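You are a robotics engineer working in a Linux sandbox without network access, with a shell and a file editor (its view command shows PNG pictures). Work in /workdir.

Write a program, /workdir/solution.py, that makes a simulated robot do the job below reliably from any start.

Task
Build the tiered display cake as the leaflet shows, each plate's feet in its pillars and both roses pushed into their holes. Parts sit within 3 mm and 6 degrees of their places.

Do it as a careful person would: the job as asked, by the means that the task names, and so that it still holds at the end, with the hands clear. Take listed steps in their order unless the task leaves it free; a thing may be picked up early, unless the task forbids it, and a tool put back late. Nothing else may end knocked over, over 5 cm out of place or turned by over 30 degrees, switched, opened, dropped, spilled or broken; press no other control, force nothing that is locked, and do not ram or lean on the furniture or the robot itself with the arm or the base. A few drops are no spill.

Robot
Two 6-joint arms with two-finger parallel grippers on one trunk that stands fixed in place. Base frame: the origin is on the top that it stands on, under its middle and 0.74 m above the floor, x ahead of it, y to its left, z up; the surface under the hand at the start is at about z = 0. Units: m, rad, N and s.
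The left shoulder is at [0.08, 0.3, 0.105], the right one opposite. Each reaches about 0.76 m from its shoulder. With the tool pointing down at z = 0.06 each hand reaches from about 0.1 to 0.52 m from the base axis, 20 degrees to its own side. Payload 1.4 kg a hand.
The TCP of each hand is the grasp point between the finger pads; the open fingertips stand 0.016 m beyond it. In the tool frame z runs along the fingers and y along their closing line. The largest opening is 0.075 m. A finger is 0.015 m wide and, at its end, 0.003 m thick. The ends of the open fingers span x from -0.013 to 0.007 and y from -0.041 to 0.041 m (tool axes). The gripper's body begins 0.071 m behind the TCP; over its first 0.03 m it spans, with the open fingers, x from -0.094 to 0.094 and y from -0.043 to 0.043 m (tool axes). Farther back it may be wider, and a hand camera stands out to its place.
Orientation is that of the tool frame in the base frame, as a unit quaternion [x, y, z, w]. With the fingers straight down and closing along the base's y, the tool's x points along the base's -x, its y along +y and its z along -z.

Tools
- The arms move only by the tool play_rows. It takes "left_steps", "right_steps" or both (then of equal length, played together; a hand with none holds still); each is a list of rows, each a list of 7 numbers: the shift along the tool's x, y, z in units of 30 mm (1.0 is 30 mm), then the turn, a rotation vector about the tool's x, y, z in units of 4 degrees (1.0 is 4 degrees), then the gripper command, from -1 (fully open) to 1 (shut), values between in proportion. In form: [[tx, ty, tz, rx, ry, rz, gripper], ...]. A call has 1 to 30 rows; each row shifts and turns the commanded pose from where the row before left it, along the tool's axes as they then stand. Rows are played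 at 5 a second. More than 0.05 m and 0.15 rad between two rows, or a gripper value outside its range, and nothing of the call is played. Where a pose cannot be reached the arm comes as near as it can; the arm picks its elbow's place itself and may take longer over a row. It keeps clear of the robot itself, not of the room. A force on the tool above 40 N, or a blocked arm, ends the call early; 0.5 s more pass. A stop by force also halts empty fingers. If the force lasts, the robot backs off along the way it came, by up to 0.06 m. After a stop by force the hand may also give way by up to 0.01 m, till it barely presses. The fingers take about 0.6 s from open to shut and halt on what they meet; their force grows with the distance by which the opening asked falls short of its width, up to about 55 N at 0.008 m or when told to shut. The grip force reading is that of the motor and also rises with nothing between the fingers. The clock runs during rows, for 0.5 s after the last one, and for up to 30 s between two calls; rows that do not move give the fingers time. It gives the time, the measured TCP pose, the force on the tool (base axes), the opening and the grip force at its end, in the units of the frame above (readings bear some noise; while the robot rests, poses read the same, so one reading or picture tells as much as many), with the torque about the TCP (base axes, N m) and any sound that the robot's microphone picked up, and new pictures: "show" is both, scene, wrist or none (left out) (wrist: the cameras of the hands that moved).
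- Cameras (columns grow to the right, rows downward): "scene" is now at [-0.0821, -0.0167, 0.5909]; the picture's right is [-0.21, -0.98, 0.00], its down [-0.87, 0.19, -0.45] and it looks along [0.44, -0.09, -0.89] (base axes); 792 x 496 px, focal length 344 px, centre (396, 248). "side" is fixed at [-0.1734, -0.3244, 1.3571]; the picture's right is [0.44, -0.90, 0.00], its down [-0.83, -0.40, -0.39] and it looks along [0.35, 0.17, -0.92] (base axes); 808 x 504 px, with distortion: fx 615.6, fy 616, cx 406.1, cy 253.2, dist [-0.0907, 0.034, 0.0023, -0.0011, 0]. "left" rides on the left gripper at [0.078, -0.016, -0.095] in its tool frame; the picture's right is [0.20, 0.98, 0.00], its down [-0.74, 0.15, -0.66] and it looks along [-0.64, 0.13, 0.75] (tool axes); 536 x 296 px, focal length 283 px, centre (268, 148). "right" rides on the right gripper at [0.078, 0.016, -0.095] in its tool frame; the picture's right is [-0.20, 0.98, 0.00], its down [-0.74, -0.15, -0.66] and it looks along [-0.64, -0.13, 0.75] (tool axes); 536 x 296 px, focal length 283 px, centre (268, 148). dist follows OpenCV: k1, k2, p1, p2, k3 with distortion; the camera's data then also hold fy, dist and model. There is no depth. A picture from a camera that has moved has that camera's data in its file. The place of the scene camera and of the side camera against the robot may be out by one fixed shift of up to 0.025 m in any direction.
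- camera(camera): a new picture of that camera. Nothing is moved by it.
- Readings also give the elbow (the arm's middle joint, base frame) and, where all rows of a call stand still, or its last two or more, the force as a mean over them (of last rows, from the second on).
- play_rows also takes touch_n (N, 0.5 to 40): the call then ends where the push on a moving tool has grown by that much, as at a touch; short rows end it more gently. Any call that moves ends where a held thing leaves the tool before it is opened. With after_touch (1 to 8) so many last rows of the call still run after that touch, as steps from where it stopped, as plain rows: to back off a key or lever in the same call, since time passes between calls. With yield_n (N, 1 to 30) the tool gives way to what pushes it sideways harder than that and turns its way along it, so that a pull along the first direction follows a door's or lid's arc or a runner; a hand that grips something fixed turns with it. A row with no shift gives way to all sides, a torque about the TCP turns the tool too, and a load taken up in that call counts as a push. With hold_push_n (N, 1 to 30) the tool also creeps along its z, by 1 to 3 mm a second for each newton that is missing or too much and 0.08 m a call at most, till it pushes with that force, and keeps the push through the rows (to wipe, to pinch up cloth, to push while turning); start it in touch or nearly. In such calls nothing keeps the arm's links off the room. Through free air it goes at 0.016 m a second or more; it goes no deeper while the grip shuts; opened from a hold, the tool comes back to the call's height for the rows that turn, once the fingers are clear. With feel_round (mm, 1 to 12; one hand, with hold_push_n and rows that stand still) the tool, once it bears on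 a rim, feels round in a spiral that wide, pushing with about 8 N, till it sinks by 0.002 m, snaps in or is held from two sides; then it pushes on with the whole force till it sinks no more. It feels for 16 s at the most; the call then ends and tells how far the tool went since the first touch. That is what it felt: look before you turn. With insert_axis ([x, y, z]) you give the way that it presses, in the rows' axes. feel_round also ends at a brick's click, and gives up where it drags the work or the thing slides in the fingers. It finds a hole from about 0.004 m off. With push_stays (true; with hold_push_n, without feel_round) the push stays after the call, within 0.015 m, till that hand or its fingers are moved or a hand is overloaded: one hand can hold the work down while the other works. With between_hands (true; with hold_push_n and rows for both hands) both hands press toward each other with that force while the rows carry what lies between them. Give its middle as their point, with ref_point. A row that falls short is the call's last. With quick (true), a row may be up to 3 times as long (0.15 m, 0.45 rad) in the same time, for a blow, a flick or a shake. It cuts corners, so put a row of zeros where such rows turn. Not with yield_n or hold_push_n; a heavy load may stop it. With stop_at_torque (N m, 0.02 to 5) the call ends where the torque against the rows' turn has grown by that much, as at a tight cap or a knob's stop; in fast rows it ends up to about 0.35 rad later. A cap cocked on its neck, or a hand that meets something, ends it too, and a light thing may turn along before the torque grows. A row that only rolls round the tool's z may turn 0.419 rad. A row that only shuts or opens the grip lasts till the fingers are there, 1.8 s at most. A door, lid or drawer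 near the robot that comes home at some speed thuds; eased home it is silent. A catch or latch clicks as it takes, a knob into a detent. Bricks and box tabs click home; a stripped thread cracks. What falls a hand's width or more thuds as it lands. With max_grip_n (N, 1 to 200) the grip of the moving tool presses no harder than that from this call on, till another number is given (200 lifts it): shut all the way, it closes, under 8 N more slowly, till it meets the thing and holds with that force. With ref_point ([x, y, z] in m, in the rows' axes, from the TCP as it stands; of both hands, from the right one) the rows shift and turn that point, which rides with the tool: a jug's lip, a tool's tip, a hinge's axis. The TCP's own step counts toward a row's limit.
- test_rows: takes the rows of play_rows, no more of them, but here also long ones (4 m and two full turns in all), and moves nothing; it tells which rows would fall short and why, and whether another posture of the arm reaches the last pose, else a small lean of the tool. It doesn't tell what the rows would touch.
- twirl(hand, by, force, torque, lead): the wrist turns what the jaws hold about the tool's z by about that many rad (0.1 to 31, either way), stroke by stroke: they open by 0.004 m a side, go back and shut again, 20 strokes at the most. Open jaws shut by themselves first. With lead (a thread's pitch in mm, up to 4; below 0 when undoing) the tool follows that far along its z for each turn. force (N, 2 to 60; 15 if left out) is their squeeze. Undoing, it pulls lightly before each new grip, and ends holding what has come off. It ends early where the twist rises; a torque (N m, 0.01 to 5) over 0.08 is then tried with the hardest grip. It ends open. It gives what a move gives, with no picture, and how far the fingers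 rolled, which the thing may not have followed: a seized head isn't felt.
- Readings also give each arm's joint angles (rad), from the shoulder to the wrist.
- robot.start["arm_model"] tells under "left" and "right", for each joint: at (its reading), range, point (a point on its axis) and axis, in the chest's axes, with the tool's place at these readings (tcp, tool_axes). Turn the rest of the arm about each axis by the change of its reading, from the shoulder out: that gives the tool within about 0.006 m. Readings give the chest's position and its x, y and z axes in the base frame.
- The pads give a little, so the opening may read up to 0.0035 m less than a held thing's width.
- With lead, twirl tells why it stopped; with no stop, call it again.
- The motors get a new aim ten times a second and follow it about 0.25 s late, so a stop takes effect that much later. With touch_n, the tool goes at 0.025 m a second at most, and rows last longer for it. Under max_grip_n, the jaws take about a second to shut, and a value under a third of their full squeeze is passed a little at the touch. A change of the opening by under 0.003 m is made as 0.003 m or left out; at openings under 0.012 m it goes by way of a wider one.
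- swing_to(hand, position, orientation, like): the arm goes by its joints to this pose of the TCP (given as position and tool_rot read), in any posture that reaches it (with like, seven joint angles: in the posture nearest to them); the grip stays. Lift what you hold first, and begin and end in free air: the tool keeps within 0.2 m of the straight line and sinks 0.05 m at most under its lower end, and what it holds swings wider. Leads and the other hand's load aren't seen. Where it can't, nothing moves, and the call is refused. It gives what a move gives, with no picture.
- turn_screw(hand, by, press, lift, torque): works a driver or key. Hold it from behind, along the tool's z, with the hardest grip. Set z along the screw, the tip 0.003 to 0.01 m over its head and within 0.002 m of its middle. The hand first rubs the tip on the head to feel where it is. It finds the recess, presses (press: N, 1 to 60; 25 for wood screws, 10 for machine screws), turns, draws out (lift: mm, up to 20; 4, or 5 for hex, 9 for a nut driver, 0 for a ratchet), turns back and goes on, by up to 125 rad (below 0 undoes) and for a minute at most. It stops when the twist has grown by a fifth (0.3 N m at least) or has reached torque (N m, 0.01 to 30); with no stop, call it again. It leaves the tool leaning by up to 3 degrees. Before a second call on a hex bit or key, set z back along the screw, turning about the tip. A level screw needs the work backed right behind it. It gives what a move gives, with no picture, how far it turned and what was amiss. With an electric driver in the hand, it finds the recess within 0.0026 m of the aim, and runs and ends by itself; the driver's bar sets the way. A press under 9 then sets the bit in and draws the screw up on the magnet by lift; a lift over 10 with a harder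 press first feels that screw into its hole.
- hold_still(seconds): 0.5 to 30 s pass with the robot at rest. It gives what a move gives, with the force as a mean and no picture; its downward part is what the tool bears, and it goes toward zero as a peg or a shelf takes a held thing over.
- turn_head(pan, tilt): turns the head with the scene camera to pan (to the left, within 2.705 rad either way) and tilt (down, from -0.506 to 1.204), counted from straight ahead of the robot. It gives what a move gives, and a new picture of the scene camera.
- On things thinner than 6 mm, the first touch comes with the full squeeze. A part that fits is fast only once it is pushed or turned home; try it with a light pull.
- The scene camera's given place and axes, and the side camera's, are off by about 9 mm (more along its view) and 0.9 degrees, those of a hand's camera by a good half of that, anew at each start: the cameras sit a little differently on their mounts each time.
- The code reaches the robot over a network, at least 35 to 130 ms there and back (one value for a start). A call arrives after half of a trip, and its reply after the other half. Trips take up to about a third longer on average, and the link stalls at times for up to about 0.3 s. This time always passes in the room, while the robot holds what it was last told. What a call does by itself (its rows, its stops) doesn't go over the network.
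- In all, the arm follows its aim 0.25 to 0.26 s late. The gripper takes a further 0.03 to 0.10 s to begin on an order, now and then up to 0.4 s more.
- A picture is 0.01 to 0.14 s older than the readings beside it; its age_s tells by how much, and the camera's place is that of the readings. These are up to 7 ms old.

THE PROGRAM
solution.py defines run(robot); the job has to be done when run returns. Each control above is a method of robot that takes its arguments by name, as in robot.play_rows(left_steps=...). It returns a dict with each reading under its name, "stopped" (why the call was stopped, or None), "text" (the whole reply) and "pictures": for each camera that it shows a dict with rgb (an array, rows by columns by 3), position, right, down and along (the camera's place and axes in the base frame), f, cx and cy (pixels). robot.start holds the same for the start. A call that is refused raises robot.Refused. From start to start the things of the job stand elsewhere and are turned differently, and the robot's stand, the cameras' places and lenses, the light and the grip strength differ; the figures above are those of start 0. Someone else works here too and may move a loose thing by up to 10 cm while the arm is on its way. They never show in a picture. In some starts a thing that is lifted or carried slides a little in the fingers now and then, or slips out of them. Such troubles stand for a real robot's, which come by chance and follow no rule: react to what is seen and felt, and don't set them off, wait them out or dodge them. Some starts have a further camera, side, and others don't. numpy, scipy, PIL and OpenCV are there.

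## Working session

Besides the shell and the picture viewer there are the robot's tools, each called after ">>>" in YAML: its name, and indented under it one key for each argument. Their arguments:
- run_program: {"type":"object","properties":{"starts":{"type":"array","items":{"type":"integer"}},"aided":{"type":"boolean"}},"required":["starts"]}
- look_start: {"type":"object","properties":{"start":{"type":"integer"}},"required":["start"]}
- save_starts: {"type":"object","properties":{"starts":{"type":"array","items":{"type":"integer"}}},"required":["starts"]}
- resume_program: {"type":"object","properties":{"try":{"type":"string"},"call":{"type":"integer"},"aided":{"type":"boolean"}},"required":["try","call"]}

Start 0 reads:
t: 0.0
left_position: [0.3936, 0.2962, 0.1236]
left_tool_rot: [0.0, 1.0, -0.003, -0.018]
left_wrist_force: [-0.2, -0.9, 0.0]
left_moment: [-0.01, 0.01, -0.03]
left_width: 0.0749
left_grasp_force: 0.1
left_joint angles: [0.007, 0.45, 0.0, 1.283, 1.445, 1.566, 0.007]
left_elbow: [0.1952, 0.2991, 0.3431]
right_position: [0.3987, -0.2969, 0.1251]
right_tool_rot: [0.001, 1.0, 0.002, -0.017]
right_wrist_force: [1.8, 0.2, 0.3]
right_moment: [0.0, 0.02, 0.0]
right_width: 0.0749
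right_grasp_force: 0.0
right_joint angles: [0.007, 0.471, 0.0, 1.248, 1.457, 1.566, 0.009]
right_elbow: [0.2, -0.2992, 0.34]
chest position: [-0.0, -0.0, 0.1048]
chest axes: [[1.0, 0.0, 0.0], [0.0, 1.0, 0.0], [0.0, 0.0, 1.0]]
head pan, tilt: [-0.211, 1.107]
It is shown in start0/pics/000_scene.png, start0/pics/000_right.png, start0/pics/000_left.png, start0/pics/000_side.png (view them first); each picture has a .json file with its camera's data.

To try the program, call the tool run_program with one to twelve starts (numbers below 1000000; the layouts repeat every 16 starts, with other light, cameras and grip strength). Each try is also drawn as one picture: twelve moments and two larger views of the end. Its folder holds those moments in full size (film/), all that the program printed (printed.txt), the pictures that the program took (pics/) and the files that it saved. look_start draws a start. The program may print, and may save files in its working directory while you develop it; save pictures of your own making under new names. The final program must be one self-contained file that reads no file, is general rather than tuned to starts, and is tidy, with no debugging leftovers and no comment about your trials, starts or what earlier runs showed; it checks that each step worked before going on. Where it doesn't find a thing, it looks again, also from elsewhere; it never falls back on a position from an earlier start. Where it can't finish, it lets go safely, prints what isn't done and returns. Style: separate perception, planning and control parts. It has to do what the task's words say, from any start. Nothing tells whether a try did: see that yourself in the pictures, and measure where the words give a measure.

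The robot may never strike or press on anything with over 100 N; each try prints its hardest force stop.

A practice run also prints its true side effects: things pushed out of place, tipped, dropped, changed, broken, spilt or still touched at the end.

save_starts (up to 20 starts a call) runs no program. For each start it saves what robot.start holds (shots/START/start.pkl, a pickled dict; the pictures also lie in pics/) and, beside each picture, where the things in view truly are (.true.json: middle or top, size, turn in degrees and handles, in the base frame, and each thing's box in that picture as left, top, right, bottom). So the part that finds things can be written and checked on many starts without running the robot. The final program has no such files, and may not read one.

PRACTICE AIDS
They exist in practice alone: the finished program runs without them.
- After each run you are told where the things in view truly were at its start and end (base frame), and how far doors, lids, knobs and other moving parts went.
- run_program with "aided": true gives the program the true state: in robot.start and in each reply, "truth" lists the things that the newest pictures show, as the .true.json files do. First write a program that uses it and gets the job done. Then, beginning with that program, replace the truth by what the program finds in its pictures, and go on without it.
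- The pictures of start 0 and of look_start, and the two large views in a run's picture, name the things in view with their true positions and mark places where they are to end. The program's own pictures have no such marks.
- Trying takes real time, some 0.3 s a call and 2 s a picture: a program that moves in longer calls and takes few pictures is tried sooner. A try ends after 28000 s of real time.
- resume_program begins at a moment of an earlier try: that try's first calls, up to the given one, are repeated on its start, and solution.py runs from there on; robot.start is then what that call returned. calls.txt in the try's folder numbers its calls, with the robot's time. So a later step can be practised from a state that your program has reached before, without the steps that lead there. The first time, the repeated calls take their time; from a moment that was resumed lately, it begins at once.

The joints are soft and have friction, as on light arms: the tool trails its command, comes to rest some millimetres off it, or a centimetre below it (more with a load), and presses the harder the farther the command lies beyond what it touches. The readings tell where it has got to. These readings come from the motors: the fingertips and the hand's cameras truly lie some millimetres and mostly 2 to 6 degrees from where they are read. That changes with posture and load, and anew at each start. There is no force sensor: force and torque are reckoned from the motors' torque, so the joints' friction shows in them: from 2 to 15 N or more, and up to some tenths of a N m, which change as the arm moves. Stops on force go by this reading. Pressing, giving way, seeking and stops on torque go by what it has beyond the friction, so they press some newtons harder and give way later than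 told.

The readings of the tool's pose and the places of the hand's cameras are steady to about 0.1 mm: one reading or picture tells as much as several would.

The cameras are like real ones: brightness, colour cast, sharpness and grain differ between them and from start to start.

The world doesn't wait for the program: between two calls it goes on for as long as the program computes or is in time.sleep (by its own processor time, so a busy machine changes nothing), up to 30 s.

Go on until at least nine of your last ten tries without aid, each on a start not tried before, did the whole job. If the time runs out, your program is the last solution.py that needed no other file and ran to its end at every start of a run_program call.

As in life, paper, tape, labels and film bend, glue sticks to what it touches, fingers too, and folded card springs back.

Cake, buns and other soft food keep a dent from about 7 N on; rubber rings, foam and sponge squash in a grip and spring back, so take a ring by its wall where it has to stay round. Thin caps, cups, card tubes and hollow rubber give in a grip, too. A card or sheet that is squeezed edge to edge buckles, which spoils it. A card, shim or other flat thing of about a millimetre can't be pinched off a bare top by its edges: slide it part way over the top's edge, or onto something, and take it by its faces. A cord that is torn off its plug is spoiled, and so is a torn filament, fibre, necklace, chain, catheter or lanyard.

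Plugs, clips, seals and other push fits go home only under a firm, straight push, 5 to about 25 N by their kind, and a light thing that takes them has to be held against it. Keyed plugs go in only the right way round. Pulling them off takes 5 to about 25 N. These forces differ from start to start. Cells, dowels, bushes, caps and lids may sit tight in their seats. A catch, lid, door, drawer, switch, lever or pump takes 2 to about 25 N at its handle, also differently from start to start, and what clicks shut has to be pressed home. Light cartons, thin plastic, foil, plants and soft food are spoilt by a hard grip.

```bash
cd /workdir; ls -laR . | head -50; cat start0/pics/*.json; nproc; python3 -V
```

```text
.:
total 16
drwxr-xr-x  4 agent agent 4096 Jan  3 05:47 .
drwxr-xr-x 22 root  root  4096 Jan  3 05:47 ..
drwxr-xr-x  2 agent agent 4096 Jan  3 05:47 pics
drwxr-xr-x  3 agent agent 4096 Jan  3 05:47 start0

./pics:
total 8
drwxr-xr-x 2 agent agent 4096 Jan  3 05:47 .
drwxr-xr-x 4 agent agent 4096 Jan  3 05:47 ..

./start0:
total 12
drwxr-xr-x 3 agent agent 4096 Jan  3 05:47 .
drwxr-xr-x 4 agent agent 4096 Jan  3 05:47 ..
drwxr-xr-x 2 agent agent 4096 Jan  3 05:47 pics

./start0/pics:
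total 1528
drwxr-xr-x 2 agent agent   4096 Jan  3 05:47 .
drwxr-xr-x 3 agent agent   4096 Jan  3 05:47 ..
-rw-r--r-- 1 agent agent    196 Jan  1  1970 000_left.json
-rw-r--r-- 1 agent agent 183577 Jan  1  1970 000_left.png
-rw-r--r-- 1 agent agent    201 Jan  1  1970 000_right.json
-rw-r--r-- 1 agent agent 182687 Jan  1  1970 000_right.png
-rw-r--r-- 1 agent agent    201 Jan  1  1970 000_scene.json
-rw-r--r-- 1 agent agent 623381 Jan  1  1970 000_scene.png
-rw-r--r-- 1 agent agent    278 Jan  1  1970 000_side.json
-rw-r--r-- 1 agent agent 541672 Jan  1  1970 000_side.png
{"position": [0.3202, 0.2804, 0.222], "right": [-0.2034, 0.9791, 0.0025], "down": [0.7633, 0.157, 0.6268], "along": [0.6132, 0.1293, -0.7792], "f": 282.8, "cx": 268.0, "cy": 148.0, "age_s": 0.075}{"position": [0.3246, -0.2809, 0.2217], "right": [0.2046, 0.9788, -0.0037], "down": [0.7609, -0.1567, 0.6296], "along": [0.6157, -0.1316, -0.7769], "f": 282.8, "cx": 268.0, "cy": 148.0, "age_s": 0.068}{"position": [-0.0821, -0.0167, 0.5909], "right": [-0.2088, -0.9779, 0.0], "down": [-0.8741, 0.1867, -0.4485], "along": [0.4386, -0.0937, -0.8938], "f": 343.8, "cx": 396.0, "cy": 248.0, "age_s": 0.085}{"position": [-0.1734, -0.3244, 1.3571], "right": [0.4368, -0.8995, 0.0], "down": [-0.8293, -0.4027, -0.3873], "along": [0.3484, 0.1692, -0.9219], "f": 615.6, "cx": 406.1, "cy": 253.2, "fy": 616.0, "dist": [-0.0907, 0.034, 0.0023, -0.0011, 0], "model": "radial", "age_s": 0.078}2
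Python 3.13.15
```

View /workdir/start0/pics/000_scene.png

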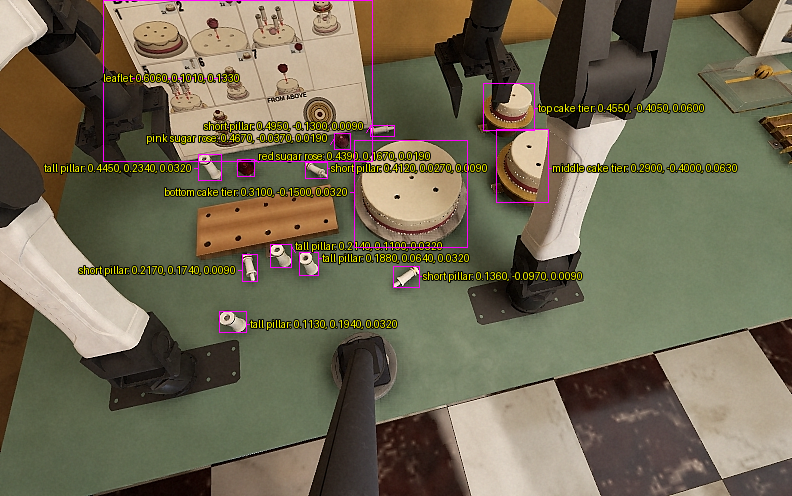

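View /workdir/start0/pics/000_side.png

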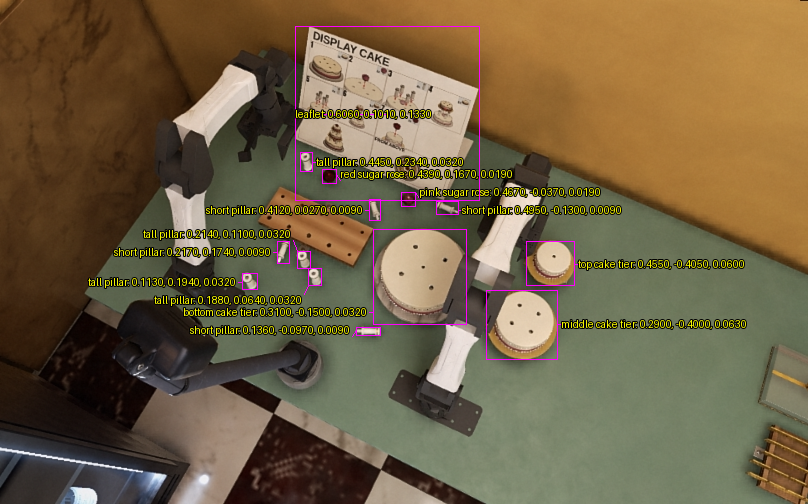

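View /workdir/start0/pics/000_left.png

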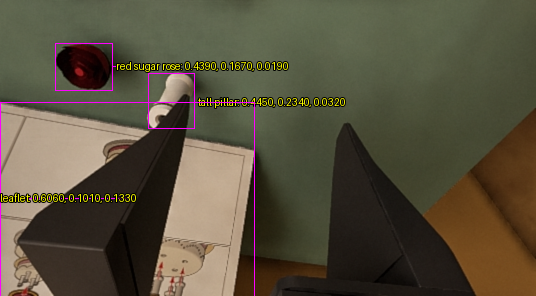

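View /workdir/start0/pics/000_right.png

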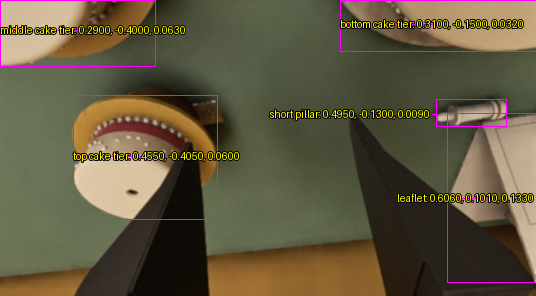

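>>> save_starts:
  starts: [0,1,2,3,4,5,6,7,8,9,10,11,12,13,14,15]

```text
shots/0: start.pkl, pics/000_scene.true.json, pics/000_right.true.json, pics/000_left.true.json, pics/000_side.true.json
shots/1: start.pkl, pics/000_scene.true.json, pics/000_right.true.json, pics/000_left.true.json, pics/000_side.true.json
shots/2: start.pkl, pics/000_scene.true.json, pics/000_right.true.json, pics/000_left.true.json, pics/000_side.true.json
shots/3: start.pkl, pics/000_scene.true.json, pics/000_right.true.json, pics/000_left.true.json, pics/000_side.true.json
shots/4: start.pkl, pics/000_scene.true.json, pics/000_right.true.json, pics/000_left.true.json, pics/000_side.true.json
shots/5: start.pkl, pics/000_scene.true.json, pics/000_right.true.json, pics/000_left.true.json, pics/000_side.true.json
shots/6: start.pkl, pics/000_scene.true.json, pics/000_right.true.json, pics/000_left.true.json, pics/000_side.true.json
shots/7: start.pkl, pics/000_scene.true.json, pics/000_right.true.json, pics/000_left.true.json, pics/000_side.true.json
shots/8: start.pkl, pics/000_scene.true.json, pics/000_right.true.json, pics/000_left.true.json, pics/000_side.true.json
shots/9: start.pkl, pics/000_scene.true.json, pics/000_right.true.json, pics/000_left.true.json, pics/000_side.true.json
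shots/10: start.pkl, pics/000_scene.true.json, pics/000_right.true.json, pics/000_left.true.json, pics/000_side.true.json
shots/11: start.pkl, pics/000_scene.true.json, pics/000_right.true.json, pics/000_left.true.json, pics/000_side.true.json
shots/12: start.pkl, pics/000_scene.true.json, pics/000_right.true.json, pics/000_left.true.json, pics/000_side.true.json
shots/13: start.pkl, pics/000_scene.true.json, pics/000_right.true.json, pics/000_left.true.json, pics/000_side.true.json
shots/14: start.pkl, pics/000_scene.true.json, pics/000_right.true.json, pics/000_left.true.json, pics/000_side.true.json
shots/15: start.pkl, pics/000_scene.true.json, pics/000_right.true.json, pics/000_left.true.json, pics/000_side.true.json
```

>>> look_start:
  start: 1

```text
t: 0.0
left_position: [0.397, 0.2964, 0.1291]
left_tool_rot: [-0.001, 1.0, -0.003, -0.011]
left_wrist_force: [0.5, -0.3, -0.6]
left_moment: [0.0, 0.0, 0.0]
left_width: 0.075
left_grasp_force: 0.0
left_joint angles: [0.007, 0.454, 0.0, 1.255, 1.456, 1.564, 0.007]
left_elbow: [0.1962, 0.2989, 0.3419]
right_position: [0.3989, -0.296, 0.1258]
right_tool_rot: [0.0, 1.0, 0.003, -0.015]
right_wrist_force: [1.5, 0.5, 1.2]
right_moment: [-0.01, 0.01, -0.03]
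right_width: 0.075
right_grasp_force: 0.2
right_joint angles: [0.007, 0.466, 0.0, 1.25, 1.456, 1.564, 0.007]
right_elbow: [0.1989, -0.299, 0.341]
chest position: [-0.0001, 0.0, 0.1051]
chest axes: [[1.0, 0.0, 0.0], [0.0, 1.0, 0.0], [0.0, 0.0, 1.0]]
head pan, tilt: [-0.014, 1.009]
pictures: runs/002_start1/pics/000_scene.png, runs/002_start1/pics/000_right.png, runs/002_start1/pics/000_left.png, runs/002_start1/pics/000_side.png
```

```bash
cd /workdir; ls shots/0 shots/0/pics; python3 -c "
import json
for c in ['scene','side']:
    d=json.load(open(f'shots/0/pics/000_{c}.true.json'))
    print(type(d))
    if isinstance(d,list):
        for x in d: print(x)
    else:
        for k,v in d.items():
            if isinstance(v,list):
                print(k)
                for x in v: print('  ',x)
            else: print(k,v)
"
python3 -c "
import pickle
d=pickle.load(open('shots/0/start.pkl','rb'))
for k,v in d.items():
    if k=='pictures':
        for c,p in v.items(): print(c,{a:(b if a!='rgb' else b.shape) for a,b in p.items()})
    else: print(k,repr(v))
"; pip list 2>/dev/null; free -g
```

```text
shots/0:
pics
start.pkl

shots/0/pics:
000_left.json
000_left.png
000_left.true.json
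000_right.json
000_right.png
000_right.true.json
000_scene.json
000_scene.png
000_scene.true.json
000_side.json
000_side.png
000_side.true.json
<class 'dict'>
time_s 0.0
things
   {'name': 'middle cake tier', 'centre': [0.29, -0.4, 0.063], 'size': [0.156, 0.156, 0.055], 'yaw': -90.0, 'tilt': 0, 'foot_top_z': [0.035, 0.09], 'box': [496, 129, 548, 202]}
   {'name': 'top cake tier', 'centre': [0.455, -0.405, 0.06], 'size': [0.11, 0.11, 0.049], 'yaw': -90.0, 'tilt': 0, 'foot_top_z': [0.035, 0.084], 'box': [483, 83, 534, 130]}
   {'name': 'tall pillar', 'centre': [0.188, 0.064, 0.032], 'size': [0.022, 0.022, 0.063], 'yaw': -111.0, 'tilt': 0, 'foot_top_z': [0.0, 0.063], 'box': [299, 252, 318, 275]}
   {'name': 'short pillar', 'centre': [0.136, -0.097, 0.009], 'size': [0.018, 0.018, 0.053], 'yaw': 26.0, 'tilt': 91, 'foot_top_z': [0.0, 0.018], 'box': [393, 266, 419, 287]}
   {'name': 'tall pillar', 'centre': [0.113, 0.194, 0.032], 'size': [0.022, 0.022, 0.063], 'yaw': 49.0, 'tilt': 0, 'foot_top_z': [0.0, 0.063], 'box': [219, 311, 246, 332]}
   {'name': 'short pillar', 'centre': [0.217, 0.174, 0.009], 'size': [0.018, 0.018, 0.053], 'yaw': 101.0, 'tilt': 91, 'foot_top_z': [0.0, 0.018], 'box': [242, 254, 257, 281]}
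   {'name': 'tall pillar', 'centre': [0.445, 0.234, 0.032], 'size': [0.022, 0.022, 0.063], 'yaw': -107.0, 'tilt': 0, 'foot_top_z': [0.0, 0.063], 'box': [198, 154, 221, 180]}
   {'name': 'short pillar', 'centre': [0.495, -0.13, 0.009], 'size': [0.018, 0.018, 0.053], 'yaw': -177.0, 'tilt': 92, 'foot_top_z': [-0.004, 0.021], 'box': [370, 125, 394, 136]}
   {'name': 'tall pillar', 'centre': [0.214, 0.11, 0.032], 'size': [0.022, 0.022, 0.063], 'yaw': 165.0, 'tilt': 0, 'foot_top_z': [0.0, 0.063], 'box': [270, 244, 291, 267]}
   {'name': 'short pillar', 'centre': [0.412, 0.027, 0.009], 'size': [0.018, 0.018, 0.053], 'yaw': 133.0, 'tilt': 91, 'foot_top_z': [0.0, 0.018], 'box': [305, 162, 327, 178]}
   {'name': 'pink sugar rose', 'centre': [0.467, -0.037, 0.019], 'size': [0.035, 0.035, 0.037], 'yaw': 66.0, 'tilt': 0, 'foot_top_z': [0.0, 0.037], 'box': [334, 133, 350, 149]}
   {'name': 'red sugar rose', 'centre': [0.439, 0.167, 0.019], 'size': [0.035, 0.035, 0.037], 'yaw': 26.0, 'tilt': 0, 'foot_top_z': [0.0, 0.037], 'box': [237, 159, 254, 176]}
   {'name': 'bottom cake tier', 'centre': [0.31, -0.15, 0.032], 'size': [0.23, 0.23, 0.064], 'yaw': -90.0, 'tilt': 0, 'foot_top_z': [0.0, 0.064], 'box': [354, 140, 467, 247]}
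   {'name': 'leaflet', 'centre': [0.606, 0.101, 0.133], 'size': [0.42, 0.193, 0.265], 'yaw': -89.0, 'tilt': 0, 'foot_top_z': [0.0, 0.265], 'box': [103, 0, 372, 161]}
<class 'dict'>
time_s 0.0
things
   {'name': 'middle cake tier', 'centre': [0.29, -0.4, 0.063], 'size': [0.156, 0.156, 0.055], 'yaw': -90.0, 'tilt': 0, 'foot_top_z': [0.035, 0.09], 'box': [486, 290, 557, 359]}
   {'name': 'top cake tier', 'centre': [0.455, -0.405, 0.06], 'size': [0.11, 0.11, 0.049], 'yaw': -90.0, 'tilt': 0, 'foot_top_z': [0.035, 0.084], 'box': [526, 241, 574, 285]}
   {'name': 'tall pillar', 'centre': [0.188, 0.064, 0.032], 'size': [0.022, 0.022, 0.063], 'yaw': -111.0, 'tilt': 0, 'foot_top_z': [0.0, 0.063], 'box': [308, 268, 321, 285]}
   {'name': 'short pillar', 'centre': [0.136, -0.097, 0.009], 'size': [0.018, 0.018, 0.053], 'yaw': 26.0, 'tilt': 91, 'foot_top_z': [0.0, 0.018], 'box': [356, 327, 380, 335]}
   {'name': 'tall pillar', 'centre': [0.113, 0.194, 0.032], 'size': [0.022, 0.022, 0.063], 'yaw': 49.0, 'tilt': 0, 'foot_top_z': [0.0, 0.063], 'box': [242, 273, 257, 289]}
   {'name': 'short pillar', 'centre': [0.217, 0.174, 0.009], 'size': [0.018, 0.018, 0.053], 'yaw': 101.0, 'tilt': 91, 'foot_top_z': [0.0, 0.018], 'box': [277, 241, 289, 263]}
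   {'name': 'tall pillar', 'centre': [0.445, 0.234, 0.032], 'size': [0.022, 0.022, 0.063], 'yaw': -107.0, 'tilt': 0, 'foot_top_z': [0.0, 0.063], 'box': [300, 152, 312, 171]}
   {'name': 'short pillar', 'centre': [0.495, -0.13, 0.009], 'size': [0.018, 0.018, 0.053], 'yaw': -177.0, 'tilt': 92, 'foot_top_z': [-0.004, 0.021], 'box': [436, 201, 458, 214]}
   {'name': 'tall pillar', 'centre': [0.214, 0.11, 0.032], 'size': [0.022, 0.022, 0.063], 'yaw': 165.0, 'tilt': 0, 'foot_top_z': [0.0, 0.063], 'box': [297, 251, 310, 268]}
   {'name': 'short pillar', 'centre': [0.412, 0.027, 0.009], 'size': [0.018, 0.018, 0.053], 'yaw': 133.0, 'tilt': 91, 'foot_top_z': [0.0, 0.018], 'box': [369, 199, 380, 220]}
   {'name': 'pink sugar rose', 'centre': [0.467, -0.037, 0.019], 'size': [0.035, 0.035, 0.037], 'yaw': 66.0, 'tilt': 0, 'foot_top_z': [0.0, 0.037], 'box': [401, 192, 415, 206]}
   {'name': 'red sugar rose', 'centre': [0.439, 0.167, 0.019], 'size': [0.035, 0.035, 0.037], 'yaw': 26.0, 'tilt': 0, 'foot_top_z': [0.0, 0.037], 'box': [322, 169, 336, 183]}
   {'name': 'bottom cake tier', 'centre': [0.31, -0.15, 0.032], 'size': [0.23, 0.23, 0.064], 'yaw': -90.0, 'tilt': 0, 'foot_top_z': [0.0, 0.064], 'box': [373, 229, 466, 324]}
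   {'name': 'leaflet', 'centre': [0.606, 0.101, 0.133], 'size': [0.42, 0.193, 0.265], 'yaw': -89.0, 'tilt': 0, 'foot_top_z': [0.0, 0.265], 'box': [295, 26, 479, 200]}
stopped None
text 't: 0.0\nleft_position: [0.3936, 0.2962, 0.1236]\nleft_tool_rot: [0.0, 1.0, -0.003, -0.018]\nleft_wrist_force: [-0.2, -0.9, 0.0]\nleft_moment: [-0.01, 0.01, -0.03]\nleft_width: 0.0749\nleft_grasp_force: 0.1\nleft_joint angles: [0.007, 0.45, 0.0, 1.283, 1.445, 1.566, 0.007]\nleft_elbow: [0.1952, 0.2991, 0.3431]\nright_position: [0.3987, -0.2969, 0.1251]\nright_tool_rot: [0.001, 1.0, 0.002, -0.017]\nright_wrist_force: [1.8, 0.2, 0.3]\nright_moment: [0.0, 0.02, 0.0]\nright_width: 0.0749\nright_grasp_force: 0.0\nright_joint angles: [0.007, 0.471, 0.0, 1.248, 1.457, 1.566, 0.009]\nright_elbow: [0.2, -0.2992, 0.34]\nchest position: [-0.0, -0.0, 0.1048]\nchest axes: [[1.0, 0.0, 0.0], [0.0, 1.0, 0.0], [0.0, 0.0, 1.0]]\nhead pan, tilt: [-0.211, 1.107]'
t 0.0
left_position [0.3936, 0.2962, 0.1236]
left_tool_rot [0.0, 1.0, -0.003, -0.018]
left_wrist_force [-0.2, -0.9, 0.0]
left_moment [-0.01, 0.01, -0.03]
left_width 0.0749
left_grasp_force 0.1
left_joint angles [0.007, 0.45, 0.0, 1.283, 1.445, 1.566, 0.007]
left_elbow [0.1952, 0.2991, 0.3431]
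right_position [0.3987, -0.2969, 0.1251]
right_tool_rot [0.001, 1.0, 0.002, -0.017]
right_wrist_force [1.8, 0.2, 0.3]
right_moment [0.0, 0.02, 0.0]
right_width 0.0749
right_grasp_force 0.0
right_joint angles [0.007, 0.471, 0.0, 1.248, 1.457, 1.566, 0.009]
right_elbow [0.2, -0.2992, 0.34]
chest position [-0.0, -0.0, 0.1048]
chest axes [[1.0, 0.0, 0.0], [0.0, 1.0, 0.0], [0.0, 0.0, 1.0]]
head pan, tilt [-0.211, 1.107]
scene {'position': array([-0.0821, -0.0167,  0.5909]), 'right': array([-0.2088, -0.9779,  0.    ]), 'down': array([-0.8741,  0.1867, -0.4485]), 'along': array([ 0.4386, -0.0937, -0.8938]), 'f': 343.8, 'cx': 396.0, 'cy': 248.0, 'age_s': 0.085, 'rgb': (496, 792, 3)}
right {'position': array([ 0.3246, -0.2809,  0.2217]), 'right': array([ 0.2046,  0.9788, -0.0037]), 'down': array([ 0.7609, -0.1567,  0.6296]), 'along': array([ 0.6157, -0.1316, -0.7769]), 'f': 282.8, 'cx': 268.0, 'cy': 148.0, 'age_s': 0.068, 'rgb': (296, 536, 3)}
left {'position': array([0.3202, 0.2804, 0.222 ]), 'right': array([-0.2034,  0.9791,  0.0025]), 'down': array([0.7633, 0.157 , 0.6268]), 'along': array([ 0.6132,  0.1293, -0.7792]), 'f': 282.8, 'cx': 268.0, 'cy': 148.0, 'age_s': 0.075, 'rgb': (296, 536, 3)}
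side {'position': array([-0.1734, -0.3244,  1.3571]), 'right': array([ 0.4368, -0.8995,  0.    ]), 'down': array([-0.8293, -0.4027, -0.3873]), 'along': array([ 0.3484,  0.1692, -0.9219]), 'f': 615.6, 'cx': 406.1, 'cy': 253.2, 'fy': 616.0, 'dist': array([-0.0907,  0.034 ,  0.0023, -0.0011,  0.    ]), 'model': 'radial', 'age_s': 0.078, 'rgb': (504, 808, 3)}
arm_model {'left': {'at': [0.0075, 0.45064, 0.0, 1.28317, 1.44478, 1.56521, 0.0075], 'range': [[-2.58309, 3.01942], [-1.53589, 2.05949], [0.0, 0.0], [0.03491, 3.05433], [-1.53589, 1.53589], [0.03491, 3.10669], [-2.05949, 2.05949]], 'point': [[0.06, 0.3, -0.0409], [0.08, 0.2998, 0.0], [0.08, 0.2998, 0.0], [0.195, 0.299, 0.2377], [0.4465, 0.2971, 0.2571], [0.4832, 0.2968, 0.1817], [0.4424, 0.2969, 0.1479]], 'axis': [[0.0, 0.0, -1.0], [0.0075, 1.0, 0.0], [0.0, 0.0, 0.0], [0.0075, 1.0, 0.0], [0.0075, 1.0, 0.0], [0.9993, -0.0075, -0.037], [0.0371, 0.0054, 0.9993]], 'slides': [False, False, False, False, False, False, False], 'tcp': [0.3936, 0.2962, 0.0186], 'tool_axes': [[-0.9993, -0.0001, 0.0371], [-0.0003, 1.0, -0.0054], [-0.0371, -0.0054, -0.9993]]}, 'right': {'at': [0.00628, 0.47054, 0.0, 1.24756, 1.45735, 1.56643, 0.00855], 'range': [[-2.58309, 3.01942], [-1.53589, 2.05949], [0.0, 0.0], [0.03491, 3.05433], [-1.53589, 1.53589], [0.03491, 3.10669], [-2.05949, 2.05949]], 'point': [[0.06, -0.3, -0.0409], [0.08, -0.2998, 0.0], [0.08, -0.2998, 0.0], [0.1997, -0.2991, 0.2353], [0.4508, -0.2975, 0.2587], [0.4878, -0.2973, 0.1834], [0.4471, -0.2974, 0.1495]], 'axis': [[0.0, 0.0, 1.0], [-0.0063, 1.0, 0.0], [0.0, 0.0, 0.0], [-0.0063, 1.0, 0.0], [-0.0063, 1.0, 0.0], [-0.9994, -0.0063, 0.0338], [-0.0339, 0.0042, -0.9994]], 'slides': [False, False, False, False, False, False, False], 'tcp': [0.3987, -0.2968, 0.0201], 'tool_axes': [[-0.9994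, 0.0023, 0.0339], [0.0024, 1.0, 0.0041], [-0.0339, 0.0042, -0.9994]]}}
               total        used        free      shared  buff/cache   available
Mem:               3           0           3           0           0           3
Swap:              0           0           0
```

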